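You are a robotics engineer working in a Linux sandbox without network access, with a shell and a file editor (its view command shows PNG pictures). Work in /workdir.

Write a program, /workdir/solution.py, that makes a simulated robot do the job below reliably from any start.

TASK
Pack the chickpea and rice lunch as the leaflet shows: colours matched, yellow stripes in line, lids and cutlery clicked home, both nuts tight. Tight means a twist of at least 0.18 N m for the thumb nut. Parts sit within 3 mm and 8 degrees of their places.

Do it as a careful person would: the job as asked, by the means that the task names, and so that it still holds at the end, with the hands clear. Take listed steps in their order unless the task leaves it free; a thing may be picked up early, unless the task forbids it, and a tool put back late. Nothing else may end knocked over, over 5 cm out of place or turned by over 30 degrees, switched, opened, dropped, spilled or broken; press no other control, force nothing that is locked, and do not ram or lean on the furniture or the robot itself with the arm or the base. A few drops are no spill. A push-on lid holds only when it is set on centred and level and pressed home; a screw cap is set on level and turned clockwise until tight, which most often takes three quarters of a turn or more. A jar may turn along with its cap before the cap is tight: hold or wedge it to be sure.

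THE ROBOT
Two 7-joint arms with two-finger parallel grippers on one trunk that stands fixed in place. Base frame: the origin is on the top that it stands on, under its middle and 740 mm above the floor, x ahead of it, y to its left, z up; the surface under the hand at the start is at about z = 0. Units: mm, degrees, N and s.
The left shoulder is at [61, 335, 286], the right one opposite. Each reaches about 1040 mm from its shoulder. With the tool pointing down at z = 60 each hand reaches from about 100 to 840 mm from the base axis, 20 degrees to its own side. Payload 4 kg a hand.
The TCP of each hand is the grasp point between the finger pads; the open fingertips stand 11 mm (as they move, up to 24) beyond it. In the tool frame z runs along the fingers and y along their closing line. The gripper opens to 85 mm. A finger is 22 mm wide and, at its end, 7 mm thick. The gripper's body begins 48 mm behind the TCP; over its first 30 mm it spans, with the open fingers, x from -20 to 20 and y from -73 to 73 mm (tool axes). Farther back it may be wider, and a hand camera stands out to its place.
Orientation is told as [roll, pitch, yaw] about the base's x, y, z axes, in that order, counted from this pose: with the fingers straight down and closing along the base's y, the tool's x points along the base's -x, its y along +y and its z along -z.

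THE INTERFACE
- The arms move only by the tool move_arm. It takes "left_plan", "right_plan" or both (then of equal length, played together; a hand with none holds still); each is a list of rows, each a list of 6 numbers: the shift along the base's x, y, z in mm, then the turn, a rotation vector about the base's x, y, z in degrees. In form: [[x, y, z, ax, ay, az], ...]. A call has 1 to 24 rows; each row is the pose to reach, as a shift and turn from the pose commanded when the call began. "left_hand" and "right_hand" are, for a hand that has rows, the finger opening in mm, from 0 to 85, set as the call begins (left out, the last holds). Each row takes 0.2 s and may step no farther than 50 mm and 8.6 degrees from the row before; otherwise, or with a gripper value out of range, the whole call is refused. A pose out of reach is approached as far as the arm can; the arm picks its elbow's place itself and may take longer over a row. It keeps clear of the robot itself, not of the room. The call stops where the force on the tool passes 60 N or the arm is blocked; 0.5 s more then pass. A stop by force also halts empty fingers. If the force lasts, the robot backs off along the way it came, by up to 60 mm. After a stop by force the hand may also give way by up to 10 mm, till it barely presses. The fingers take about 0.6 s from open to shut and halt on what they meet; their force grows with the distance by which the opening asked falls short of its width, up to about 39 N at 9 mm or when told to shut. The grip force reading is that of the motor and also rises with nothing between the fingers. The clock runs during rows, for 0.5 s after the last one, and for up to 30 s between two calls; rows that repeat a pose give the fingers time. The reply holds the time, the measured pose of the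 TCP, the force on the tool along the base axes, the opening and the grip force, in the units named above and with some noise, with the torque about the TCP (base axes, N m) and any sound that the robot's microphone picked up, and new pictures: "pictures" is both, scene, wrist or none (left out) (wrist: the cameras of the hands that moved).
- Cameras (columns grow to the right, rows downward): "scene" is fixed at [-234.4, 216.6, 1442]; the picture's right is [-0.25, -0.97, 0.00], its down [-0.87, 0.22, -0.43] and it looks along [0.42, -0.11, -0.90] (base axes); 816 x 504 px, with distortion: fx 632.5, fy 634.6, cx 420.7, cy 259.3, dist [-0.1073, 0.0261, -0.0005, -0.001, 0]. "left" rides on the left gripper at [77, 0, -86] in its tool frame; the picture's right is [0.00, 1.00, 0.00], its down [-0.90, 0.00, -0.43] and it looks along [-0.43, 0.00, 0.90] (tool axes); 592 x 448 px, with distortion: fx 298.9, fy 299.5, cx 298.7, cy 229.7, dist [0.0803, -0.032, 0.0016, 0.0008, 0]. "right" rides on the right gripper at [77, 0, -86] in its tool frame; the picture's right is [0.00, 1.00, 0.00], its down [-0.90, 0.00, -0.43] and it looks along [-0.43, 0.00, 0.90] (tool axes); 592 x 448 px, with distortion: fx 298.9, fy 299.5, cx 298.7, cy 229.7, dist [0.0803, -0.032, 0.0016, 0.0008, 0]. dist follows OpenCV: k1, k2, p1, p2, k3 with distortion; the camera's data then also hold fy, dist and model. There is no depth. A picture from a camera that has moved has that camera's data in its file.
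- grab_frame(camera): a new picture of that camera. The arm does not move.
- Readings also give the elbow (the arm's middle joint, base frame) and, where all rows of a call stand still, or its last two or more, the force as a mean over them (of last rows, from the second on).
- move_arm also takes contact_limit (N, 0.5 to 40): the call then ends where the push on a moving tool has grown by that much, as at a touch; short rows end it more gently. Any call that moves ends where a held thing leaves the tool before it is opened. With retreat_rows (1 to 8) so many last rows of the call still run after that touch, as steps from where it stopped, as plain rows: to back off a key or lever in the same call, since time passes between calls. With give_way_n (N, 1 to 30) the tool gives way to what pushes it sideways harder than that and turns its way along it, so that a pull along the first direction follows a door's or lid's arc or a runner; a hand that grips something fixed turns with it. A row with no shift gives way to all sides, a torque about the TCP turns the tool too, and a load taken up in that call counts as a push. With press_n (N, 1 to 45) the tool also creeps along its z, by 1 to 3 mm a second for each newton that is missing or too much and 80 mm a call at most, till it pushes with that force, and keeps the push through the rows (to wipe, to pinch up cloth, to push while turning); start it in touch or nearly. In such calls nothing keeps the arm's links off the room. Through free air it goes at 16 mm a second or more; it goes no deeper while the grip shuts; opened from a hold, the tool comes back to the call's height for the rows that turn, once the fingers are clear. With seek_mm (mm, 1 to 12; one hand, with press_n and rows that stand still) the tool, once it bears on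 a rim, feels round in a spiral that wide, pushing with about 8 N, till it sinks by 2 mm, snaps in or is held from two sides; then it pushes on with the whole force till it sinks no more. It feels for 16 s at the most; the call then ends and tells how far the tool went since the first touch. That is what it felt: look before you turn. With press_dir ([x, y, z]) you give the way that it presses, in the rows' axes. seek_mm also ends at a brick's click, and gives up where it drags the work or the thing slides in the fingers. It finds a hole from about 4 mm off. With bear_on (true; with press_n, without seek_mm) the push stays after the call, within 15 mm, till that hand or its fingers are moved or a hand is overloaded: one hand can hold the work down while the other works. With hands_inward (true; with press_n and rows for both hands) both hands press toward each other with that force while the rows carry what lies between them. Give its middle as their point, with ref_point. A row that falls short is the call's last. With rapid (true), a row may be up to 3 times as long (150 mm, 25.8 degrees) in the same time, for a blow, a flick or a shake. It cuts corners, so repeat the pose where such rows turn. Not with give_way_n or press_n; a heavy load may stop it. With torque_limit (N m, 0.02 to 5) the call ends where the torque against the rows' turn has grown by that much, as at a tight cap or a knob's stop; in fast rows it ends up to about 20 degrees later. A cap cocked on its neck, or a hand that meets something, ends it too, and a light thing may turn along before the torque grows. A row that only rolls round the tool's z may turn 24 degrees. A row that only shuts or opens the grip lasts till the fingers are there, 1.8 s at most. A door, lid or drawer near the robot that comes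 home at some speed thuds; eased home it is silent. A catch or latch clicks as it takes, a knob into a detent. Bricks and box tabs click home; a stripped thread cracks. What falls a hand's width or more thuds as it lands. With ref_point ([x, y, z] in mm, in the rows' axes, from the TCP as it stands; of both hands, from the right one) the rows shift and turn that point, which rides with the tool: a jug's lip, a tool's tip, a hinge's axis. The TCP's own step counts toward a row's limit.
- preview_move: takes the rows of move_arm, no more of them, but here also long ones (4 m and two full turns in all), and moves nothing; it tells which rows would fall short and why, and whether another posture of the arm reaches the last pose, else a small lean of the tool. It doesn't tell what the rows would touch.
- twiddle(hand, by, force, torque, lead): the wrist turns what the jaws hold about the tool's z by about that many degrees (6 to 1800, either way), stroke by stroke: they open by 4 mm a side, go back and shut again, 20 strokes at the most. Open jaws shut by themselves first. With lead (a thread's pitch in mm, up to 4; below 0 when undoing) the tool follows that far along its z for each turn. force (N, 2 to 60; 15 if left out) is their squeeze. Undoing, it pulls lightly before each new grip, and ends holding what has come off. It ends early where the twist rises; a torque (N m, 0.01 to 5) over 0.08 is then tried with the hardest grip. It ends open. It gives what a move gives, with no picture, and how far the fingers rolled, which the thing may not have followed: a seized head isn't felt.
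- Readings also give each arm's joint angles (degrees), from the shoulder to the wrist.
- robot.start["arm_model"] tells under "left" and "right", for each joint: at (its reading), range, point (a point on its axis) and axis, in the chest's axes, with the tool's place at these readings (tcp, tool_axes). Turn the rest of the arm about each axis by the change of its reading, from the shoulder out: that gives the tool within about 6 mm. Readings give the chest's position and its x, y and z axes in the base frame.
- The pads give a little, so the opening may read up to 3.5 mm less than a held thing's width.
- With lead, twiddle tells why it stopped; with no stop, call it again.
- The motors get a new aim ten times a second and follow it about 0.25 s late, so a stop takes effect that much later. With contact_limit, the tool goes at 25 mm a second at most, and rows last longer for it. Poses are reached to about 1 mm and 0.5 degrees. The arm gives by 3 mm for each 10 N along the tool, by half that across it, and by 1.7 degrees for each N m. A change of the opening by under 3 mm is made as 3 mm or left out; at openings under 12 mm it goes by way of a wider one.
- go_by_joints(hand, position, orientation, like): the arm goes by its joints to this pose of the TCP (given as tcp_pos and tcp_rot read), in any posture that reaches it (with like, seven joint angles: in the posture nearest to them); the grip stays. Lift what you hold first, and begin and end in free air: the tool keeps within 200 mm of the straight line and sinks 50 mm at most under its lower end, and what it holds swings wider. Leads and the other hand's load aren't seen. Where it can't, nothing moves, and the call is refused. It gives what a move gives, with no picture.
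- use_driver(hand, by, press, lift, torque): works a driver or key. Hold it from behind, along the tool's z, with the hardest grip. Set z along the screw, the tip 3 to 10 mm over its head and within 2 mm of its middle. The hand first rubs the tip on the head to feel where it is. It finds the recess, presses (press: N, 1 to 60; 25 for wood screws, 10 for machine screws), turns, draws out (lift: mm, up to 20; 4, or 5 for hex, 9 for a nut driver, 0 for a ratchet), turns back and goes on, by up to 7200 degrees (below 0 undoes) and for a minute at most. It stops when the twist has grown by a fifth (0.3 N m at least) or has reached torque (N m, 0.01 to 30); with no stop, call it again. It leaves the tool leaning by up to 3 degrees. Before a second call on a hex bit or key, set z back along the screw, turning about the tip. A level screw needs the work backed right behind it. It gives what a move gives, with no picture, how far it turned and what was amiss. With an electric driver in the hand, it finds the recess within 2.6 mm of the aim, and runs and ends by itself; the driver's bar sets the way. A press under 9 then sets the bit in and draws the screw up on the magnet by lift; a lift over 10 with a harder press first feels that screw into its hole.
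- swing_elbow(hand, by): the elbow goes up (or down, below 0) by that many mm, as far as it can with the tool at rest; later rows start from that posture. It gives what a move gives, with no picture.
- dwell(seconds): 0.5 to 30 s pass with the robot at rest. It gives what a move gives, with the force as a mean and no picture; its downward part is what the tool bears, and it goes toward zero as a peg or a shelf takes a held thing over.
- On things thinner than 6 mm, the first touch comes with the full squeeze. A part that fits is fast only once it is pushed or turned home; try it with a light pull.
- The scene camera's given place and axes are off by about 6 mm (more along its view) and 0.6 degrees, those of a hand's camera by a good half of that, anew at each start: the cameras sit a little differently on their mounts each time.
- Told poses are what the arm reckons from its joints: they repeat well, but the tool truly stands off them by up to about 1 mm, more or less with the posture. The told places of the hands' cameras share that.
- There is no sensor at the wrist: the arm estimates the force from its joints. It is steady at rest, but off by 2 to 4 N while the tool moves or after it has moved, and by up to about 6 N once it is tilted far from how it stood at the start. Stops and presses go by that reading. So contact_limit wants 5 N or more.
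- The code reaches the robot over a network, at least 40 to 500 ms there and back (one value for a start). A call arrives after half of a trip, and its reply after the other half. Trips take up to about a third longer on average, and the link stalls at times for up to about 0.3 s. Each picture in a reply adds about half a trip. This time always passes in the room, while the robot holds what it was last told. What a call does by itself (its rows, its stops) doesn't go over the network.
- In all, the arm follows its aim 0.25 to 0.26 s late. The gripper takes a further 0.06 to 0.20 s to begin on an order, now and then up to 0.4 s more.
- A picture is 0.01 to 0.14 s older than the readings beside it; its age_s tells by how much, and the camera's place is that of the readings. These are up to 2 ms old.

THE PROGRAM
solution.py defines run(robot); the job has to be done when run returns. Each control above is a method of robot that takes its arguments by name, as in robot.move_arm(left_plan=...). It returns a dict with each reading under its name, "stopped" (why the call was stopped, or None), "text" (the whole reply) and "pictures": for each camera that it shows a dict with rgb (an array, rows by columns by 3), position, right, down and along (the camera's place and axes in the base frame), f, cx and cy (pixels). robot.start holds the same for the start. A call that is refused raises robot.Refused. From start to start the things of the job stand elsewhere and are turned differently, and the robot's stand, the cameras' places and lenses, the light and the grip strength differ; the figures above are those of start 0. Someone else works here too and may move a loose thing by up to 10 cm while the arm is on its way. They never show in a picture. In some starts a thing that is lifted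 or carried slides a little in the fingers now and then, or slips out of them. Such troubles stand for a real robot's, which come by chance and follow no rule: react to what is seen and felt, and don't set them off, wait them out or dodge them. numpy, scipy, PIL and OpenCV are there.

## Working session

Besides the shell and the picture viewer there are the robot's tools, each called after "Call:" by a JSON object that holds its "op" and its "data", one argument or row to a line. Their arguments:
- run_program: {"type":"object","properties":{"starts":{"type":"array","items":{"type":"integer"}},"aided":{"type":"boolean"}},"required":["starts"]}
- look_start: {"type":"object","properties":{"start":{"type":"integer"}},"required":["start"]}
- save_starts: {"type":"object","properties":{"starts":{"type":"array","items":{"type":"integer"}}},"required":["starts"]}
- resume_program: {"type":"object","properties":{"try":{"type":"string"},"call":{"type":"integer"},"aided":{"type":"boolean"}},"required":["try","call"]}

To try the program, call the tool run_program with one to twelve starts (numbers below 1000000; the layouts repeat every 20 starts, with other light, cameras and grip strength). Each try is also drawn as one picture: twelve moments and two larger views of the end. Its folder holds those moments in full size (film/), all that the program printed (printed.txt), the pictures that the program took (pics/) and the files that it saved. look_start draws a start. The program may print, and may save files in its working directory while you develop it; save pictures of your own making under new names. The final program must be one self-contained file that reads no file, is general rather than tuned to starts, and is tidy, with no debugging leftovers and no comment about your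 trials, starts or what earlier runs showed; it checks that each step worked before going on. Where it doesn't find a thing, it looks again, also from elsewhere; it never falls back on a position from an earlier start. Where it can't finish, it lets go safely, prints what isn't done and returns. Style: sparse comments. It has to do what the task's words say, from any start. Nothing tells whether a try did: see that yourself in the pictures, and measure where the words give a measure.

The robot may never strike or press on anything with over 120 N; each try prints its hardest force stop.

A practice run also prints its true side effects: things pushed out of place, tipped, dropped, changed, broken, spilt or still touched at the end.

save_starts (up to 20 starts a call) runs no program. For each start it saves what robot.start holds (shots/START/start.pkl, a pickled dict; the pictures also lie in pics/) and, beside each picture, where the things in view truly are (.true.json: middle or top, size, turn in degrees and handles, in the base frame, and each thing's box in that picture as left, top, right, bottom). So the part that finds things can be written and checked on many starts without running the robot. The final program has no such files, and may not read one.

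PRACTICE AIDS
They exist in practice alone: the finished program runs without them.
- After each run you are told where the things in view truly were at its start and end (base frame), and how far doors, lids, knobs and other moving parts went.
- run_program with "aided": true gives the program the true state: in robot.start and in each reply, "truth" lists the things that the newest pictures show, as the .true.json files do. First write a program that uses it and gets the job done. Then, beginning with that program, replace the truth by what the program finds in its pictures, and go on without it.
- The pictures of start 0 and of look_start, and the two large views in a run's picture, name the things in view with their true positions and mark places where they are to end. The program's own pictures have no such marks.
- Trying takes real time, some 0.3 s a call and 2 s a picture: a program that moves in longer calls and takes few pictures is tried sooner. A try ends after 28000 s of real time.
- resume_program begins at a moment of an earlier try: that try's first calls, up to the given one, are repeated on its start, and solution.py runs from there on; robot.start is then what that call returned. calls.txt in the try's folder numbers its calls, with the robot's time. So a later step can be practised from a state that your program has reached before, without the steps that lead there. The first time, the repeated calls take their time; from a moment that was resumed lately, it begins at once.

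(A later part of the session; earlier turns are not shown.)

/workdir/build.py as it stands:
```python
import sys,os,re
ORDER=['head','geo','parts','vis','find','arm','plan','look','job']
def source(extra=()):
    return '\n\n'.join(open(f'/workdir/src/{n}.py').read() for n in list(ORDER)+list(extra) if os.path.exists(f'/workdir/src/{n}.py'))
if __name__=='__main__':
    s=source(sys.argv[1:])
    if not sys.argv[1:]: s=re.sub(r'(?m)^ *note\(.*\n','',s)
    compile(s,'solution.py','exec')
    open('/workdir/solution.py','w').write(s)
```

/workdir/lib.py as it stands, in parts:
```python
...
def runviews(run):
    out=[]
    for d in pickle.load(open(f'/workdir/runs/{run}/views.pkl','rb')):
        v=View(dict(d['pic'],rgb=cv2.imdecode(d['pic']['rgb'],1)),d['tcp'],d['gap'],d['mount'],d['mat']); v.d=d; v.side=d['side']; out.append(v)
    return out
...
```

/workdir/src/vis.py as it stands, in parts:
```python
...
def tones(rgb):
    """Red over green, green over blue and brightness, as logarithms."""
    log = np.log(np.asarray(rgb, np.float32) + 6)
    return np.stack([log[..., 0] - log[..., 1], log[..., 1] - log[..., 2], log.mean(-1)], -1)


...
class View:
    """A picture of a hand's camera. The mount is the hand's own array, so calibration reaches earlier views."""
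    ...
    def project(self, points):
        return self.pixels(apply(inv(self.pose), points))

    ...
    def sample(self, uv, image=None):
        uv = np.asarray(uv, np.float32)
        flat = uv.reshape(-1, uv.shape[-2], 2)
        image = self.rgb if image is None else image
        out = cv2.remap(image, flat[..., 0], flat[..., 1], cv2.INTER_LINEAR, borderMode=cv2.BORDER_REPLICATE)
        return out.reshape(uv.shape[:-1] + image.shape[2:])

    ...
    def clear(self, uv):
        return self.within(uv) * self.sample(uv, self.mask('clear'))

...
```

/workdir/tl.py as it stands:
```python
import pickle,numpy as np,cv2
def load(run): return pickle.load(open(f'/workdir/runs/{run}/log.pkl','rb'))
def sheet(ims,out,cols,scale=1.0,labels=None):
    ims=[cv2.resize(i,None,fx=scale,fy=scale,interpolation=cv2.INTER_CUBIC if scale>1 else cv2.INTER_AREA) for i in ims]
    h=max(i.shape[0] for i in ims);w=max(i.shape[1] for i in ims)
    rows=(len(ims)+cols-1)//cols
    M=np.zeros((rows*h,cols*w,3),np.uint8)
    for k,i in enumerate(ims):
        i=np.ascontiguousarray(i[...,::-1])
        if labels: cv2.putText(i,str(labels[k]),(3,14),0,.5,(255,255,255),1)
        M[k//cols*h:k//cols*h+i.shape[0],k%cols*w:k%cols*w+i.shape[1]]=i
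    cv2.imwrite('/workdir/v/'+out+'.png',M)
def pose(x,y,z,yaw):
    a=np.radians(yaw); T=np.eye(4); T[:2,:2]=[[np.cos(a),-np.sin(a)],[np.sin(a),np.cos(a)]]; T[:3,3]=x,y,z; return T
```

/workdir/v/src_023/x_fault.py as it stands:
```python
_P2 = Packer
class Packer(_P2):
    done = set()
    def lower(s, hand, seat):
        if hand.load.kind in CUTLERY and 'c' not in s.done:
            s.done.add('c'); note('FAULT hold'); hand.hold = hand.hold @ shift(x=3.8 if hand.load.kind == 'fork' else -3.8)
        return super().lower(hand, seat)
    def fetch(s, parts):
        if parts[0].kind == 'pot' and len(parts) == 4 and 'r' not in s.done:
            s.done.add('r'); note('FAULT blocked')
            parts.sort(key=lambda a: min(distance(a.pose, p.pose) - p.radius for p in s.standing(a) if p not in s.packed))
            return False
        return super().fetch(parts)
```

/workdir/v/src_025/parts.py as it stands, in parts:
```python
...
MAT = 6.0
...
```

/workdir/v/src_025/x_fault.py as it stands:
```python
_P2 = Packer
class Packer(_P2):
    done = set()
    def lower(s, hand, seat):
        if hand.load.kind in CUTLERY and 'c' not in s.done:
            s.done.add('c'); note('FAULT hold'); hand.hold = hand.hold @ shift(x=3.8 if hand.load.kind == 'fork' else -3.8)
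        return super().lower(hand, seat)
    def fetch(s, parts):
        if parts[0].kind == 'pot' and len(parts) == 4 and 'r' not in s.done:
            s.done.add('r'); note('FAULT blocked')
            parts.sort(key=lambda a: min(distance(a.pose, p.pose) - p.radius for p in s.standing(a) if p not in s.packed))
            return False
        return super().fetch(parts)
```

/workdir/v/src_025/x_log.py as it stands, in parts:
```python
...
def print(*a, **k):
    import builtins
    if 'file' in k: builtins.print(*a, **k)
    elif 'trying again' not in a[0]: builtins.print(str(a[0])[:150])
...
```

```bash
cd /workdir; cat src/x_log.py src/x_fault.py lib.py sm.sh sv.py t20.py; ls runs | tail -30; df -h . | tail -1
```

```text
import pickle, re, traceback
_LOG = open('log.txt', 'w'); _VIEWS = []
def _f(w):
    if isinstance(w, np.ndarray) and w.shape == (4, 4):
        r = rotvec(w @ DOWN if w[2, 2] < 0 else w)
        return '[%.1f %.1f %.1f y%.1f t%.1f]' % (*w[:3, 3], yaw_of(w), min(tilt_of(w), 180 - tilt_of(w)))
    if isinstance(w, np.ndarray): return '(' + ' '.join('%.2f' % v for v in w.ravel()) + ')'
    if isinstance(w, (float, np.floating)): return '%.2f' % w
    return str(w)
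def note(*words):
    print(' '.join(_f(w) for w in words), file=_LOG, flush=True)
class Spy:
    def __init__(s, robot): s.r = robot; s.start = robot.start; s.Refused = robot.Refused; s.n = 0; s.calls = open('replies.txt', 'w')
    def __getattr__(s, name):
        f = getattr(s.r, name)
        def call(**k):
            s.n += 1; r = f(**k)
            o = {a: b for a, b in k.items() if not a.endswith('_plan')}
            print(s.n, name, o, '=>', r.get('text'), file=s.calls, flush=True)
            m = re.findall(r'(?im)^.*(?:sound|heard|click|thud|crack).*$', r.get('text', ''))
            if (r.get('stopped') and 'as much as was asked' not in r['stopped']) or m: note('  call', s.n, name, str(r.get('stopped'))[:110], [x[-120:] for x in m])
            s.last = r
            return r
        return call
_view = Hand.view
def _logged_view(self):
    v = _view(self)
    ok, jpg = cv2.imencode('.png', self.reply['pictures'][self.side]['rgb'])
    pic = dict(self.reply['pictures'][self.side], rgb=jpg)
    _VIEWS.append(dict(side=self.side, pic=pic, tcp=self.pose[:3, 3].copy(), gap=self.read('finger_gap'), mount=self.mount.copy(), mat=v.mat, call=self.robot.n,
                       load=self.load and self.load.name, hold=self.hold, parts=[(p.name, p.pose, p in _JOB[0].packed) for p in _JOB[0].parts] if _JOB else None))
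    note('  view', len(_VIEWS) - 1, 'call', self.robot.n, self.side, self.pose, self.pose[:3, 3] - self.aim[:3, 3], [round(j) for j in self.read('joint angles')])
    return v
Hand.view = _logged_view
_JOB = []
def _finish():
    pickle.dump(_VIEWS, open('views.pkl', 'wb'))
_run = run
_Packer = Packer
class Packer(_Packer):
    def __init__(s, robot):
        super().__init__(robot); _JOB.append(s)
def print(*a, **k):
    import builtins
    if 'file' in k: builtins.print(*a, **k)
    elif 'trying again' not in a[0]: builtins.print(str(a[0])[:150])
def run(robot):
    import time; t0 = time.process_time()
    try: _run(Spy(robot))
    except Exception:
        note(traceback.format_exc()); print('CRASH', traceback.format_exc()[-300:])
    note('cpu', time.process_time() - t0)
    _finish()
_P2 = Packer
class Packer(_P2):
    done = set()
    def nudge(s, tag):
        pick = int(abs(s.robot.start['left_tcp_pos'][0]) * 10) % 2
        if tag in (('tub', 'cap', 'tight'), ('shallow', 'nut', 'fork'))[pick] and tag not in s.done:
            s.done.add(tag); note('FAULT box', tag)
            s.move_box(shift(-45, 30 - 60 * pick) @ s.deep.pose @ turn(z=12))
    def deliver(s, hand):
        if not s.set_aside: s.nudge(hand.load.kind)
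        return super().deliver(hand)
    def tighten(s, nut):
        s.nudge('tight')
        return super().tighten(nut)
import build,os
def note(*a): pass
for _n in build.ORDER:
    _f=f'/workdir/src/{_n}.py'
    if os.path.exists(_f): exec(compile(open(_f).read(),_f,'exec'))
from tl import load,sheet
import pickle,time
np.set_printoptions(precision=2,suppress=True,linewidth=170)
def oldviews(L):
    M={'left':np.zeros(6),'right':np.zeros(6)}; out=[]
    for t,c,r in L:
        if t=='truth': continue
        p=r['pictures'][c]; A=np.stack([p['right'],p['down'],p['along']],1)@CAMERA[:3,:3].T
        v=View(p,p['position']-A@CAMERA[:3,3],85,M[c],(.18,.32,4.8)); v.tag=t; v.side=c; out.append(v)
    return out,M
def draw(view,items,S=3,box=None,pad=25,hand=False):
    im=cv2.resize(view.rgb.astype(np.uint8),None,fx=S,fy=S,interpolation=cv2.INTER_CUBIC); U=[]
    for part,pose,obs in items:
        s=Sighting(view,part,pose,obs)
        if not s.expected: continue
        pl=inv(view.pose)@pose; s.search(pl,3); sup=s.support(pl); U.append(s.start)
        for u,k in zip(s.start,sup): cv2.circle(im,tuple(np.round(((u+.5)*S-.5)*8).astype(int)),10,(255*(1-k),255*k,255*(1-k)),-1,cv2.LINE_AA,3)
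    if hand:
        for s in fingers(view.gap):
            u=view.project(apply(view.tool,s.skin(3))); cv2.polylines(im,[cv2.convexHull(np.round((u+.5)*S).astype(np.int32))],True,(0,255,255),1)
    if box is None and U and not hand:
        U=np.vstack(U); lo=np.maximum(U.min(0)-pad,0); hi=U.max(0)+pad; box=[*lo,*hi]
    if box is not None:
        b=(np.array(box)*S).astype(int); im=im[b[1]:b[3],b[0]:b[2]]
    return im
def fitsize(im,w,h):
    s=min(w/im.shape[1],h/im.shape[0]); return cv2.resize(im,None,fx=s,fy=s,interpolation=cv2.INTER_AREA if s<1 else cv2.INTER_CUBIC)
import json,glob
def surveyviews(st):
    if os.path.exists(f'/workdir/runs/006_start{st}'):
        M={'left':np.zeros(6),'right':np.zeros(6)}; V=[]
        for s,p,tcp,gap in pickle.load(open(f'/workdir/runs/006_start{st}/survey.pkl','rb')):
            v=View(p,tcp,gap,M[s],(.18,.32,4.8)); v.side=s; V.append(v)
        return V,M
    V,M=oldviews(load(f'004_start{st}')); return [v for v in V if v.tag=='survey'],M
TN={'deep lunch tier':'deep','shallow lunch tier':'shallow','lunch box cover':'cover','rice tub':'white tub','chickpea tub':'red tub','rice tub lid':'white lid','chickpea tub lid':'red lid','cilantro pot':'green pot','lemon pot':'yellow pot','yogurt pot':'blue pot','chili pot':'orange pot','lunch spoon':'spoon','lunch fork':'fork','thumb nut':'nut',**{f'{c} pot cap':f'{c} cap' for c in RINGS}}
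def truth(st):
    T={}
    for f in glob.glob(f'/workdir/shots/{st%20}/pics/*.true.json'):
        for t in json.load(open(f))['things']: T[TN.get(t['name'],t['name'])]=t
    return T
def runviews(run):
    out=[]
    for d in pickle.load(open(f'/workdir/runs/{run}/views.pkl','rb')):
        v=View(dict(d['pic'],rgb=cv2.imdecode(d['pic']['rgb'],1)),d['tcp'],d['gap'],d['mount'],d['mat']); v.d=d; v.side=d['side']; out.append(v)
    return out
def state_of(v):
    K=kit(); packed=[]
    for p,(n,pose,pk) in zip(K,v.d['parts']):
        p.pose=pose
        if pk: packed.append(p)
    load=next((p for p in K if p.name==v.d['load'] and p.pose is None),None)
    return K,packed,load
def overlay(v,S=2,box=None):
    K,packed,load=state_of(v); items=[]; obs=[]
    if load: items.append((load,v.tool@v.d['hold'],[])); obs=[(s,v.tool@v.d['hold']) for s in load.solids]
    if packed[0].pose is not None: items.append((Assembly(packed),packed[0].pose,obs))
    items+=[(p,p.pose,obs) for p in K if p not in packed and p.pose is not None and distance(p.pose,v.tool)<200]
    return draw(v,items,S,box or [0,0,592,448])
def measures(run):
    """(name, view ids, old line) for every measure event"""
    import re
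    out=[]; ids=[]
    for l in open(f'/workdir/runs/{run}/log.txt'):
        if l.startswith('  view'): ids.append(int(l.split()[1]))
        elif l.startswith('measure'): out.append((l[8:l.index(' [')],ids[-2:],l.strip()))
    return out
class R: 
    start=pickle.load(open('/workdir/shots/0/start.pkl','rb'))
def restore(run,k,keep=()):
    """Packer with the ground of the run's first survey and the state at view k."""
    D=pickle.load(open(f'/workdir/runs/{run}/views.pkl','rb'))
    def mk(d):
        v=View(dict(d['pic'],rgb=cv2.imdecode(d['pic']['rgb'],1)),d['tcp'],d['gap'],d['mount'],d['mat']); v.d=d; v.side=d['side']; return v
    J=Packer(R); J.ground=Ground(Chart([mk(d) for d in D[:9]])); J.fixtures+=J.ground.leaflet; d=D[k]; J.packed=[]
    for p,(n,pose,pk) in zip(J.parts,d['parts']):
        p.pose=pose
        if pk: J.packed.append(p)
    h=J.hands[d['side']=='right']; h.seen=mk(d); h.aim=h.pose=h.seen.tool; J.busy=h
    if d['load']: h.load=next(p for p in J.parts if p.name==d['load'] and p.pose is None); h.hold=d['hold']
    V=[mk(D[i]) for i in keep]
    for v in V: v.mount=next(u.mount for u in V if u.side==v.side)
    return J,h,V
for d in runs/$1_*; do echo "## $d $(tail -1 $d/calls.txt | cut -d' ' -f1-3) $(grep -c '^  view' $d/log.txt) views, $(grep -c RESULT $d/log.txt) results, $(grep -c '^  hop' $d/log.txt) hops, $(grep ^cpu $d/log.txt)"; awk '/^=====/{c=$2" "$3} /TROUBLE|FAULT|make room|gone|put down|Error|find box|located|thud|crack|passed its|held thing/{print "   ["c"] "$0}' $d/log.txt | cut -c1-170 | head -${2:-14}; done
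from lib import *
import sys
V=runviews(sys.argv[1]); ids=[int(a) for a in sys.argv[2].split(',')]; mode=sys.argv[3] if len(sys.argv)>3 else 'o'
S=float(sys.argv[4]) if len(sys.argv)>4 else 1.5; box=[int(a) for a in sys.argv[5].split(',')] if len(sys.argv)>5 else [0,0,592,448]
ims=[overlay(V[i],S,box) if mode=='o' else cv2.resize(V[i].rgb.astype(np.uint8)[box[1]:box[3],box[0]:box[2]],None,fx=S,fy=S,interpolation=cv2.INTER_CUBIC) for i in ids]
sheet(ims,'a',min(len(ims),max(1,int(1850/ims[0].shape[1]))),labels=ids)
from lib import *
import sys
from multiprocessing import Pool
class R: 
    start=pickle.load(open('shots/0/start.pkl','rb'))
def one(st):
    V,M=surveyviews(st); J=Packer(R); t0=time.time(); J.ground=G=Ground(Chart(V)); J.gather(G.chart if G.chart.views else Chart(V))
    F=pickle.load(open(f'v/found{st}.pkl','rb')); bad=[]
    for p in J.parts:
        if p.pose is None: bad.append('MISS '+p.name); continue
        e=min(distance(p.pose,q) for n,q in F if n==p.name)
        if e>6: bad.append(f'{p.name} {e:.0f}')
    im=np.stack([G.mat*90+G.bare*160,G.mat*90+G.bare*60,G.behind*160],-1).astype(np.uint8)
    for p in J.standing(): im[G.chart.footprint(p,p.pose)]+=np.array([0,100,90],np.uint8)
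    return f'{st} {time.time()-t0:.0f}s {bad} {G.leaflet[0][0].outline[0,0]:.0f} {G.leaflet[0][0].low:.0f} {G.leaflet[0][0].high:.0f}',im[::-1,::-1]
if __name__=='__main__':
    ims=[]
    for r,im in Pool(2).imap(one,range(20)): print(r,flush=True); ims.append(im)
    sheet(ims,'a',4,0.6)
022_start45
022_start51
023_start49
023_start52
023_start53
023_start54
023_start55
023_start56
023_start58
023_start59
023_start65
024_start3
024_start4
025_start66
025_start67
025_start70
025_start71
025_start73
025_start74
025_start75
025_start85
026_start68
026_start69
026_start72
026_start76
026_start80
026_start81
026_start82
026_start83
026_start84
/dev/vda        252G  7.9G   74G  10% /
```

```bash
cd /workdir; cat > t21.py <<'E'
import pickle,glob,numpy as np
np.set_printoptions(precision=2,suppress=True,linewidth=200)
for d in sorted(glob.glob('runs/02[1-6]_*/views.pkl')):
    D=pickle.load(open(d,'rb'))
    out=d[5:-10]
    for s in ('left','right'):
        M=np.array([v['mat'] for v in D if v['side']==s])
        out+=f' | {s[0]} first {M[0]} med {np.median(M,0)} a[{M[:,0].min():.2f} {M[:,0].max():.2f}] b[{M[:,1].min():.2f} {M[:,1].max():.2f}]'
    print(out,flush=True)
E
python3 t21.py
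```

```text
021_start26 | l first [0.18 0.38 4.82] med [0.17 0.37 4.87] a[0.15 0.19] b[0.34 0.38] | r first [0.15 0.35 4.87] med [0.16 0.37 4.63] a[0.15 0.19] b[0.35 0.41]
021_start28 | l first [0.19 0.31 4.88] med [0.18 0.31 4.84] a[0.15 0.21] b[0.28 0.34] | r first [0.18 0.34 4.85] med [0.19 0.34 4.74] a[0.17 0.23] b[0.33 0.38]
021_start30 | l first [0.16 0.33 4.78] med [0.14 0.31 4.82] a[0.12 0.18] b[0.27 0.35] | r first [0.15 0.33 4.9 ] med [0.16 0.33 4.82] a[0.14 0.19] b[0.31 0.37]
021_start33 | l first [0.23 0.34 4.56] med [0.22 0.34 4.64] a[0.20 0.24] b[0.31 0.37] | r first [0.17 0.31 4.92] med [0.18 0.32 4.72] a[0.15 0.19] b[0.29 0.35]
021_start36 | l first [0.18 0.33 4.87] med [0.18 0.33 4.79] a[0.17 0.22] b[0.31 0.37] | r first [0.14 0.32 4.92] med [0.15 0.33 4.85] a[0.13 0.20] b[0.31 0.39]
021_start37 | l first [0.2  0.33 4.9 ] med [0.2  0.35 4.93] a[0.18 0.24] b[0.31 0.38] | r first [0.15 0.32 4.83] med [0.15 0.33 4.81] a[0.14 0.18] b[0.31 0.35]
021_start39 | l first [0.13 0.32 4.81] med [0.13 0.32 4.88] a[0.11 0.15] b[0.28 0.33] | r first [0.14 0.32 4.88] med [0.15 0.32 4.81] a[0.13 0.18] b[0.30 0.35]
022_start29 | l first [0.21 0.31 4.84] med [0.21 0.31 4.77] a[0.20 0.25] b[0.28 0.37] | r first [0.18 0.3  4.87] med [0.19 0.32 4.77] a[0.17 0.21] b[0.29 0.35]
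022_start40 | l first [0.17 0.31 5.07] med [0.17 0.31 4.94] a[0.15 0.22] b[0.28 0.36] | r first [0.18 0.33 4.9 ] med [0.19 0.33 4.92] a[0.17 0.25] b[0.30 0.41]
022_start41 | l first [0.17 0.32 4.84] med [0.16 0.31 4.86] a[0.14 0.19] b[0.28 0.34] | r first [0.18 0.32 4.8 ] med [0.18 0.32 4.8 ] a[0.18 0.18] b[0.32 0.32]
022_start42 | l first [0.21 0.31 4.77] med [0.21 0.31 4.75] a[0.19 0.24] b[0.28 0.36] | r first [0.18 0.3  4.8 ] med [0.19 0.31 4.74] a[0.17 0.21] b[0.29 0.34]
022_start43 | l first [0.16 0.25 4.9 ] med [0.16 0.25 4.79] a[0.14 0.18] b[0.22 0.27] | r first [0.18 0.32 4.8 ] med [0.15 0.24 4.8 ] a[0.12 0.18] b[0.23 0.32]
022_start44 | l first [0.18 0.34 4.78] med [0.17 0.34 4.86] a[0.15 0.21] b[0.30 0.38] | r first [0.16 0.35 4.82] med [0.18 0.37 4.73] a[0.15 0.22] b[0.33 0.43]
022_start45 | l first [0.18 0.31 4.84] med [0.18 0.32 4.77] a[0.17 0.21] b[0.30 0.34] | r first [0.17 0.3  4.96] med [0.17 0.31 4.83] a[0.16 0.20] b[0.29 0.33]
022_start51 | l first [0.24 0.34 4.52] med [0.22 0.33 4.67] a[0.20 0.24] b[0.31 0.36] | r first [0.16 0.3  4.73] med [0.17 0.31 4.71] a[0.14 0.19] b[0.29 0.36]
023_start49 | l first [0.15 0.34 4.94] med [0.15 0.34 4.82] a[0.14 0.20] b[0.33 0.41] | r first [0.16 0.35 4.81] med [0.17 0.36 4.79] a[0.15 0.21] b[0.34 0.40]
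023_start52 | l first [0.2  0.36 4.82] med [0.19 0.35 4.89] a[0.18 0.22] b[0.32 0.37] | r first [0.19 0.32 4.95] med [0.2  0.34 4.83] a[0.18 0.24] b[0.31 0.38]
023_start53 | l first [0.21 0.32 4.82] med [0.2  0.31 4.91] a[0.18 0.23] b[0.28 0.34] | r first [0.22 0.32 5.1 ] med [0.22 0.32 5.03] a[0.20 0.24] b[0.30 0.37]
023_start54 | l first [0.15 0.27 4.99] med [0.15 0.27 4.98] a[0.14 0.19] b[0.26 0.30] | r first [0.19 0.3  4.92] med [0.2  0.3  4.87] a[0.19 0.25] b[0.28 0.36]
023_start55 | l first [0.17 0.34 4.81] med [0.18 0.34 4.79] a[0.16 0.20] b[0.32 0.38] | r first [0.16 0.34 4.87] med [0.17 0.34 4.76] a[0.14 0.20] b[0.31 0.38]
023_start56 | l first [0.18 0.32 4.65] med [0.18 0.32 4.68] a[0.16 0.20] b[0.30 0.36] | r first [0.12 0.28 4.74] med [0.12 0.28 4.74] a[0.10 0.15] b[0.26 0.34]
023_start58 | l first [0.14 0.31 4.7 ] med [0.14 0.31 4.63] a[0.12 0.17] b[0.29 0.34] | r first [0.19 0.32 4.76] med [0.2  0.33 4.68] a[0.18 0.22] b[0.31 0.37]
023_start59 | l first [0.17 0.32 4.95] med [0.14 0.26 5.05] a[0.12 0.17] b[0.23 0.32] | r first [0.14 0.25 5.  ] med [0.14 0.26 5.03] a[0.13 0.21] b[0.24 0.35]
023_start65 | l first [0.18 0.31 4.7 ] med [0.15 0.29 4.72] a[0.14 0.18] b[0.26 0.32] | r first [0.15 0.31 4.99] med [0.17 0.32 4.77] a[0.14 0.20] b[0.30 0.36]
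025_start66 | l first [0.21 0.34 4.93] med [0.19 0.33 4.93] a[0.18 0.23] b[0.31 0.37] | r first [0.13 0.3  4.85] med [0.15 0.31 4.72] a[0.12 0.16] b[0.30 0.33]
025_start67 | l first [0.16 0.31 4.84] med [0.16 0.31 4.83] a[0.15 0.19] b[0.29 0.36] | r first [0.12 0.3  4.76] med [0.12 0.31 4.67] a[0.11 0.16] b[0.29 0.37]
025_start70 | l first [0.16 0.31 4.98] med [0.14 0.28 4.99] a[0.13 0.20] b[0.26 0.34] | r first [0.14 0.27 5.14] med [0.14 0.28 5.03] a[0.12 0.19] b[0.25 0.33]
025_start71 | l first [0.22 0.32 4.73] med [0.22 0.33 4.7 ] a[0.20 0.25] b[0.31 0.36] | r first [0.19 0.3  4.71] med [0.2  0.32 4.67] a[0.17 0.23] b[0.29 0.37]
025_start73 | l first [0.12 0.29 4.87] med [0.12 0.29 4.83] a[0.10 0.15] b[0.27 0.33] | r first [0.15 0.31 4.79] med [0.15 0.32 4.82] a[0.14 0.18] b[0.29 0.36]
025_start74 | l first [0.24 0.32 4.78] med [0.22 0.3  4.81] a[0.20 0.26] b[0.28 0.33] | r first [0.18 0.32 4.8 ] med [0.18 0.32 4.8 ] a[0.18 0.30] b[0.32 0.38]
025_start75 | l first [0.16 0.32 5.17] med [0.16 0.33 5.18] a[0.14 0.20] b[0.30 0.38] | r first [0.14 0.29 5.17] med [0.14 0.3  5.05] a[0.13 0.19] b[0.28 0.33]
025_start85 | l first [0.12 0.27 4.91] med [0.11 0.27 4.78] a[0.09 0.14] b[0.25 0.32] | r first [0.14 0.27 4.89] med [0.14 0.28 4.77] a[0.14 0.18] b[0.26 0.31]
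026_start68 | l first [0.16 0.31 4.83] med [0.15 0.31 4.75] a[0.14 0.19] b[0.28 0.37] | r first [0.16 0.33 4.85] med [0.17 0.34 4.75] a[0.16 0.20] b[0.32 0.38]
026_start69 | l first [0.16 0.31 4.89] med [0.16 0.31 4.9 ] a[0.15 0.19] b[0.30 0.34] | r first [0.2  0.34 4.83] med [0.2  0.33 4.83] a[0.20 0.21] b[0.33 0.34]
026_start72 | l first [0.25 0.31 4.61] med [0.27 0.34 4.61] a[0.25 0.29] b[0.31 0.38] | r first [0.19 0.3  5.07] med [0.19 0.3  4.95] a[0.18 0.21] b[0.29 0.31]
026_start76 | l first [0.22 0.36 4.79] med [0.21 0.36 4.74] a[0.20 0.24] b[0.35 0.38] | r first [0.18 0.37 4.73] med [0.18 0.36 4.75] a[0.17 0.20] b[0.35 0.40]
026_start80 | l first [0.17 0.32 5.  ] med [0.16 0.31 5.02] a[0.16 0.23] b[0.30 0.37] | r first [0.19 0.34 5.02] med [0.19 0.34 5.01] a[0.18 0.26] b[0.29 0.41]
026_start81 | l first [0.21 0.34 4.7 ] med [0.2  0.33 4.7 ] a[0.18 0.21] b[0.31 0.35] | r first [0.19 0.33 4.79] med [0.19 0.33 4.75] a[0.18 0.20] b[0.32 0.34]
026_start82 | l first [0.16 0.31 4.96] med [0.15 0.29 4.99] a[0.13 0.18] b[0.26 0.33] | r first [0.18 0.32 4.8 ] med [0.14 0.26 4.92] a[0.12 0.18] b[0.24 0.32]
026_start83 | l first [0.15 0.35 4.9 ] med [0.14 0.34 4.86] a[0.14 0.18] b[0.33 0.36] | r first [0.12 0.3  4.99] med [0.14 0.31 4.86] a[0.12 0.16] b[0.29 0.34]
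026_start84 | l first [0.18 0.32 4.81] med [0.18 0.32 4.75] a[0.16 0.21] b[0.30 0.35] | r first [0.18 0.31 4.81] med [0.18 0.31 4.79] a[0.18 0.19] b[0.30 0.32]
```

```bash
cd /workdir; python3 - <<'E'
from lib import *
V=runviews('026_start72')[:9]
for v in V: print(v.side, v.d['mat'], v.mat)
sheet([v.rgb.astype(np.uint8) for v in V],'a',3,1.0)
E
```

```text
left [0.25 0.31 4.61] [0.27 0.34 4.6 ]
left [0.25 0.31 4.61] [0.25 0.31 4.61]
left [0.26 0.32 4.75] [0.26 0.32 4.74]
left [0.27 0.33 4.57] [0.27 0.33 4.57]
left [0.27 0.33 4.57] [0.27 0.33 4.57]
right [0.19 0.3  5.07] [0.19 0.3  5.07]
right [0.19 0.3  4.94] [0.19 0.3  4.94]
right [0.19 0.3  4.96] [0.19 0.3  4.96]
right [0.19 0.3  5.03] [0.19 0.3  5.03]
```

View /workdir/v/a.png

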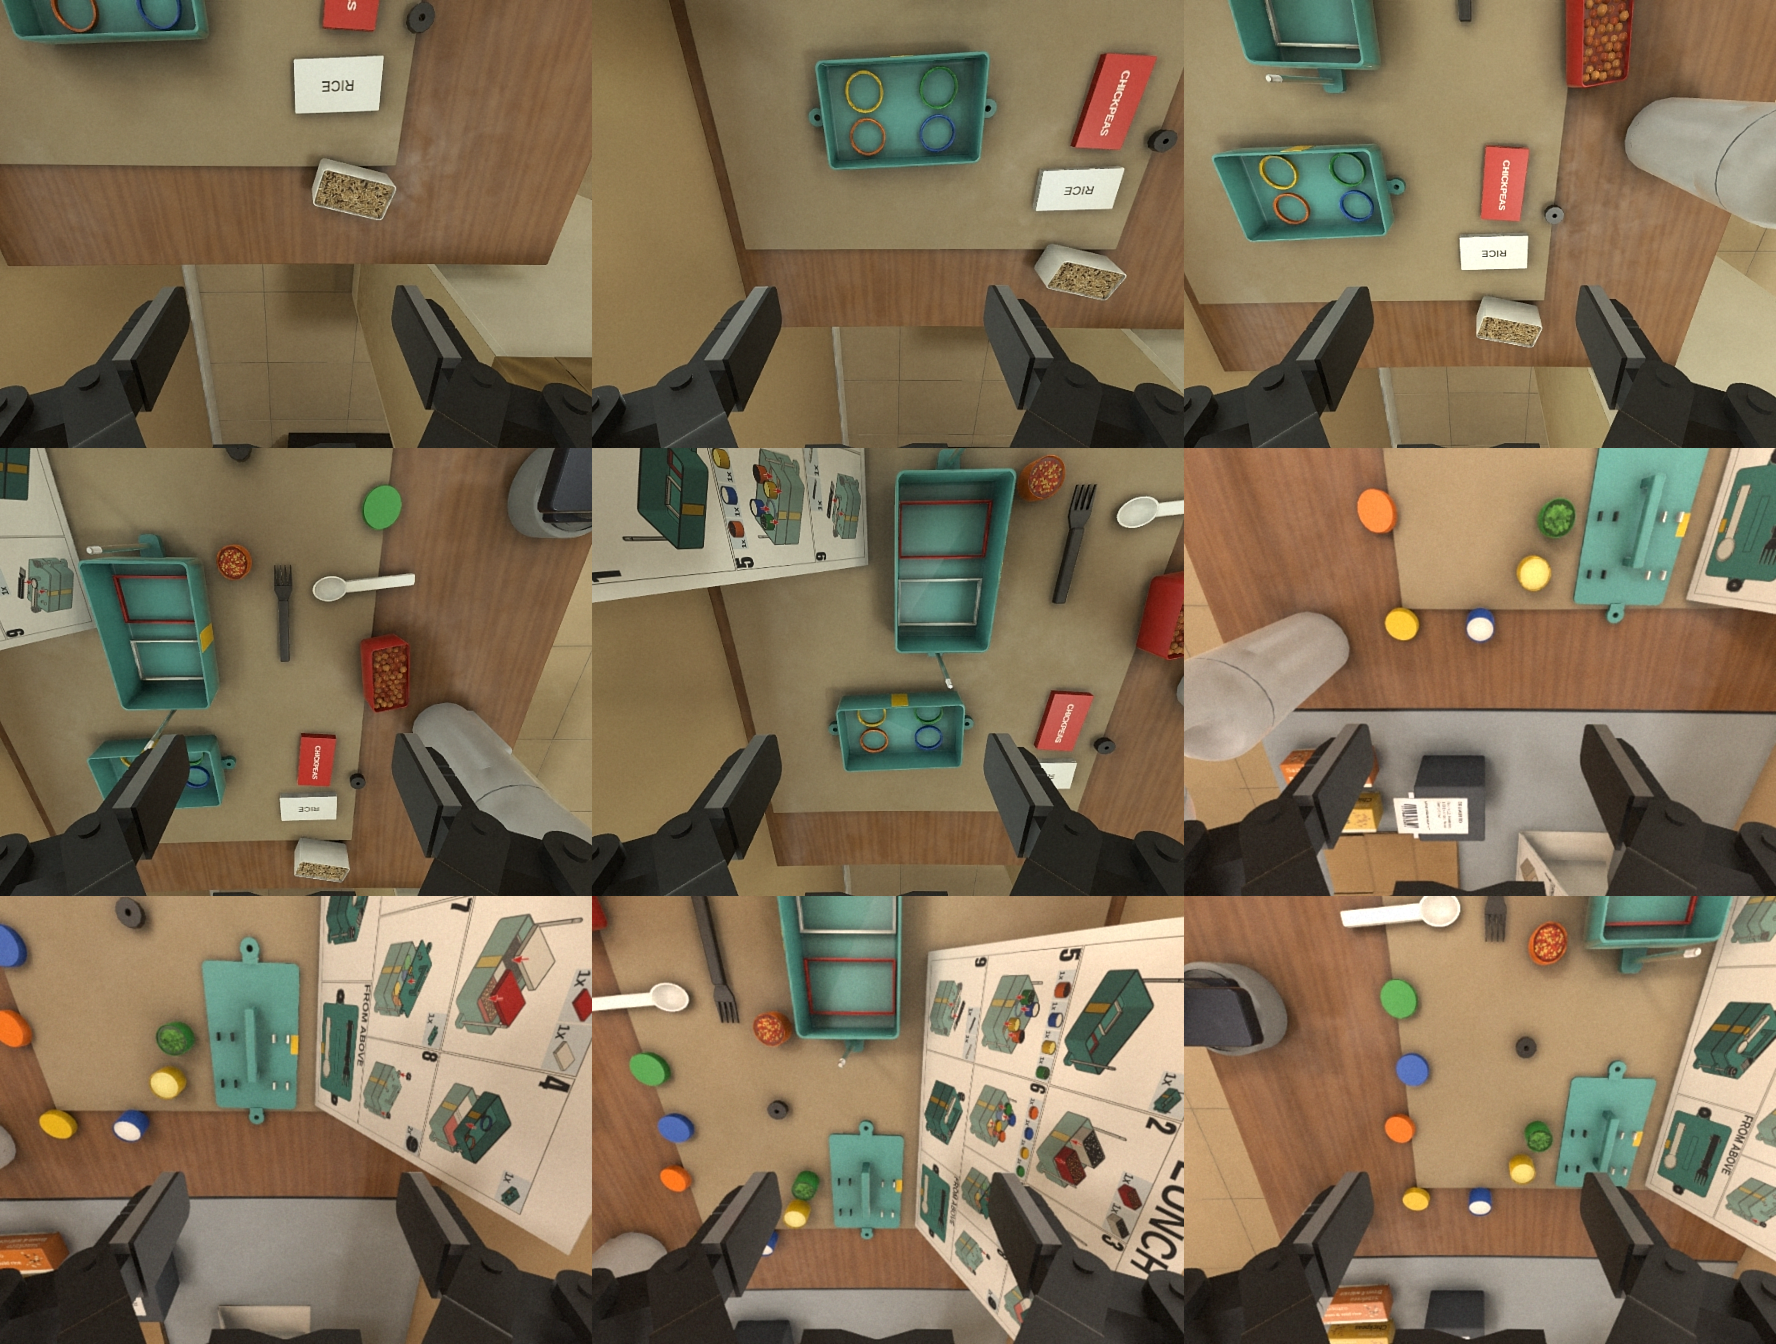

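```bash
cd /workdir; cat > t22.py <<'E'
from lib import *
import sys
def first(run):
    D=pickle.load(open(f'/workdir/runs/{run}/views.pkl','rb'))[:9]
    out=[]
    for d in D:
        v=View(dict(d['pic'],rgb=cv2.imdecode(d['pic']['rgb'],1)),d['tcp'],d['gap'],np.zeros(6),d['mat']); v.d=d; v.side=d['side']; out.append(v)
    return out
if __name__=='__main__':
  g=np.array([(x,y,MAT) for x in range(280,560,4) for y in range(-100,500,4)],float)
  for run in sorted(glob.glob('runs/02[1-6]_*/views.pkl')):
    run=run[5:-10]; V=first(run); out=run
    for s in ('left','right'):
        T=[]
        for v in V:
            if v.side==s:
                uv=v.project(g)[None]; ok=v.clear(uv)[0]>.5
                T.append(tones(v.sample(uv,cv2.blur(v.rgb,(5,5))))[0][ok])
        T=np.vstack(T)
        H,ea,eb=np.histogram2d(T[:,0],T[:,1],bins=(80,80),range=((-.2,.6),(-.1,.7))); H=cv2.GaussianBlur(H,(0,0),1.5)/len(T)*100
        i,j=np.unravel_index(H.argmax(),H.shape); p=H[i,j]; A,B=np.meshgrid(ea[:-1]+.005,eb[:-1]+.005,indexing='ij'); a,b=A[i,j],B[i,j]
        H[np.hypot(A-a,B-b)<.08]=0; i,j=np.unravel_index(H.argmax(),H.shape)
        out+=f' | {a:.2f} {b:.2f} {p:.1f}  2nd {A[i,j]-a:+.2f} {B[i,j]-b:+.2f} {H[i,j]/p:.2f} med {np.median(T,0)[:2]-(a,b)}'
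    print(out,flush=True)
E
python3 t22.py
```

```text
021_start26 | 0.16 0.36 1.9  2nd -0.09 -0.17 0.09 med [-0.02 -0.03] | 0.16 0.36 1.9  2nd -0.09 -0.18 0.35 med [-0.07 -0.08]
021_start28 | 0.17 0.31 2.3  2nd -0.04 -0.07 0.02 med [-0.   -0.01] | 0.18 0.33 3.1  2nd +0.04 +0.07 0.02 med [-0.01 -0.  ]
021_start30 | 0.15 0.31 1.6  2nd -0.13 -0.20 0.12 med [-0.02 -0.04] | 0.16 0.33 1.8  2nd +0.04 +0.07 0.03 med [-0.02 -0.02]
021_start33 | 0.22 0.34 2.1  2nd -0.04 -0.07 0.03 med [-0.01 -0.02] | 0.16 0.30 2.2  2nd -0.04 -0.07 0.02 med [-0.01 -0.02]
021_start36 | 0.18 0.33 1.6  2nd -0.14 -0.21 0.08 med [-0.01 -0.03] | 0.14 0.31 2.4  2nd +0.06 +0.06 0.03 med [-0.01 -0.  ]
021_start37 | 0.20 0.34 1.8  2nd -0.15 -0.23 0.06 med [-0.01 -0.02] | 0.15 0.31 2.6  2nd +0.04 +0.07 0.06 med [-0. -0.]
021_start39 | 0.12 0.31 2.3  2nd -0.08 -0.16 0.06 med [-0.   -0.01] | 0.14 0.31 2.7  2nd -0.10 -0.18 0.04 med [-0.01 -0.01]
022_start29 | 0.22 0.31 2.1  2nd -0.04 -0.07 0.05 med [-0.01 -0.02] | 0.17 0.30 2.2  2nd +0.04 +0.07 0.03 med [-0.01 -0.01]
022_start40 | 0.17 0.31 1.9  2nd +0.06 +0.06 0.06 med [-0.01 -0.01] | 0.17 0.32 2.2  2nd -0.21 -0.18 0.02 med [-0.   -0.01]
022_start41 | 0.16 0.31 2.4  2nd -0.04 -0.07 0.03 med [-0.01 -0.02] | 0.34 0.40 3.0  2nd -0.41 -0.16 0.04 med [-0.01 -0.01]
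022_start42 | 0.21 0.31 2.1  2nd -0.04 -0.07 0.05 med [-0.01 -0.02] | 0.17 0.30 2.7  2nd +0.04 +0.07 0.03 med [-0.01 -0.01]
022_start43 | 0.16 0.25 2.6  2nd -0.12 -0.19 0.08 med [-0.   -0.01] | 0.12 0.23 2.7  2nd -0.32 -0.18 0.02 med [-0.01 -0.01]
022_start44 | 0.16 0.32 1.1  2nd +0.04 +0.07 0.11 med [-0.01 -0.03] | 0.16 0.34 2.8  2nd +0.04 +0.07 0.06 med [ 0. -0.]
022_start45 | 0.17 0.31 1.7  2nd -0.12 -0.20 0.10 med [-0.01 -0.03] | 0.16 0.30 3.2  2nd +0.05 +0.07 0.02 med [-0.   -0.01]
022_start51 | 0.22 0.33 1.4  2nd -0.12 -0.19 0.16 med [-0.03 -0.03] | 0.15 0.29 2.0  2nd -0.10 -0.17 0.22 med [-0.02 -0.02]
023_start49 | 0.15 0.34 2.0  2nd +0.06 +0.06 0.07 med [-0.01 -0.02] | 0.16 0.35 2.1  2nd +0.04 +0.07 0.05 med [-0.01 -0.01]
023_start52 | 0.18 0.34 2.0  2nd +0.04 +0.07 0.02 med [-0.01 -0.02] | 0.18 0.31 2.7  2nd -0.06 -0.15 0.02 med [-0. -0.]
023_start53 | 0.20 0.31 2.1  2nd -0.01 -0.08 0.02 med [-0.01 -0.02] | 0.22 0.31 2.2  2nd -0.41 -0.18 0.03 med [-0.01 -0.01]
023_start54 | 0.15 0.27 1.6  2nd -0.01 -0.08 0.02 med [-0.01 -0.03] | 0.20 0.29 3.2  2nd +0.04 +0.07 0.03 med [-0. -0.]
023_start55 | 0.17 0.34 1.2  2nd +0.04 +0.07 0.23 med [-0.02 -0.04] | 0.16 0.34 2.2  2nd -0.10 -0.18 0.10 med [-0.02 -0.02]
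023_start56 | 0.17 0.32 1.6  2nd -0.12 -0.19 0.12 med [-0.01 -0.03] | 0.11 0.27 2.3  2nd -0.12 -0.18 0.03 med [-0.01 -0.01]
023_start58 | 0.14 0.31 2.3  2nd -0.12 -0.19 0.10 med [-0.01 -0.01] | 0.18 0.31 2.7  2nd +0.04 +0.07 0.03 med [-0.   -0.01]
023_start59 | 0.14 0.25 1.9  2nd +0.04 +0.07 0.09 med [-0.01 -0.01] | 0.12 0.24 2.7  2nd +0.04 +0.07 0.02 med [-0.   -0.01]
023_start65 | 0.16 0.29 1.4  2nd -0.12 -0.19 0.14 med [-0.02 -0.03] | 0.15 0.30 2.6  2nd +0.04 +0.07 0.03 med [-0. -0.]
025_start66 | 0.18 0.33 1.9  2nd -0.09 -0.17 0.09 med [-0.02 -0.03] | 0.12 0.29 1.7  2nd -0.09 -0.16 0.37 med [-0.05 -0.06]
025_start67 | 0.16 0.30 1.9  2nd -0.11 -0.19 0.09 med [-0.01 -0.01] | 0.11 0.30 2.8  2nd +0.04 +0.07 0.02 med [-0.01 -0.01]
025_start70 | 0.15 0.28 1.4  2nd -0.14 -0.26 0.14 med [-0.01 -0.04] | 0.14 0.27 1.7  2nd +0.04 +0.07 0.14 med [-0.02 -0.01]
025_start71 | 0.22 0.32 1.3  2nd -0.12 -0.18 0.14 med [-0.02 -0.03] | 0.17 0.29 2.1  2nd -0.10 -0.17 0.20 med [-0.01 -0.02]
025_start73 | 0.11 0.29 2.1  2nd +0.04 +0.07 0.03 med [-0.01 -0.01] | 0.16 0.31 2.3  2nd -0.06 -0.06 0.05 med [-0.01 -0.01]
025_start74 | 0.22 0.29 1.8  2nd -0.41 -0.21 0.03 med [-0.01 -0.02] | 0.27 0.34 3.2  2nd -0.46 -0.18 0.04 med [-0. -0.]
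025_start75 | 0.16 0.33 1.5  2nd +0.04 +0.07 0.06 med [-0.02 -0.03] | 0.14 0.29 2.5  2nd -0.14 -0.23 0.06 med [-0.01 -0.01]
025_start85 | 0.11 0.26 1.5  2nd -0.11 -0.18 0.13 med [-0.02 -0.03] | 0.14 0.27 3.2  2nd +0.04 +0.07 0.02 med [-0.   -0.01]
026_start68 | 0.16 0.30 2.4  2nd -0.04 -0.07 0.03 med [-0.01 -0.01] | 0.16 0.34 3.4  2nd +0.04 +0.07 0.02 med [-0.   -0.01]
026_start69 | 0.16 0.30 2.2  2nd -0.14 -0.21 0.05 med [-0.01 -0.01] | 0.21 0.33 1.9  2nd +0.04 +0.07 0.05 med [-0.01 -0.01]
026_start72 | 0.10 0.29 2.3  2nd -0.11 -0.22 0.02 med [-0.01 -0.02] | 0.18 0.29 3.1  2nd -0.38 -0.18 0.02 med [-0.   -0.01]
026_start76 | 0.22 0.35 1.7  2nd -0.12 -0.18 0.10 med [-0.01 -0.02] | 0.17 0.36 2.4  2nd -0.13 -0.19 0.03 med [-0.01 -0.01]
026_start80 | 0.16 0.31 1.8  2nd +0.06 +0.06 0.16 med [ 0.   -0.01] | 0.18 0.32 2.2  2nd +0.04 +0.07 0.02 med [-0.   -0.01]
026_start81 | 0.20 0.33 2.2  2nd -0.04 -0.07 0.02 med [-0.01 -0.02] | 0.18 0.32 3.1  2nd +0.04 +0.07 0.02 med [-0.01 -0.  ]
026_start82 | 0.16 0.29 2.1  2nd -0.04 -0.07 0.04 med [-0.01 -0.02] | 0.12 0.24 2.4  2nd +0.05 +0.07 0.06 med [-0.01 -0.01]
026_start83 | 0.16 0.35 2.3  2nd -0.14 -0.22 0.06 med [-0.01 -0.02] | 0.12 0.30 2.4  2nd +0.06 +0.06 0.03 med [-0.01 -0.01]
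026_start84 | 0.17 0.31 1.3  2nd -0.37 -0.20 0.06 med [-0.01 -0.03] | 0.18 0.31 3.0  2nd -0.38 -0.19 0.02 med [-0.01 -0.  ]
```

```bash
cd /workdir; python3 - <<'E'
from t22 import *
ims=[]
for r in ('022_start41','025_start74'):
    V=first(r); ims+=[V[i].rgb.astype(np.uint8) for i in (4,7,8)]
sheet(ims,'a',3,.8)
E
```

```text
(no output)
```

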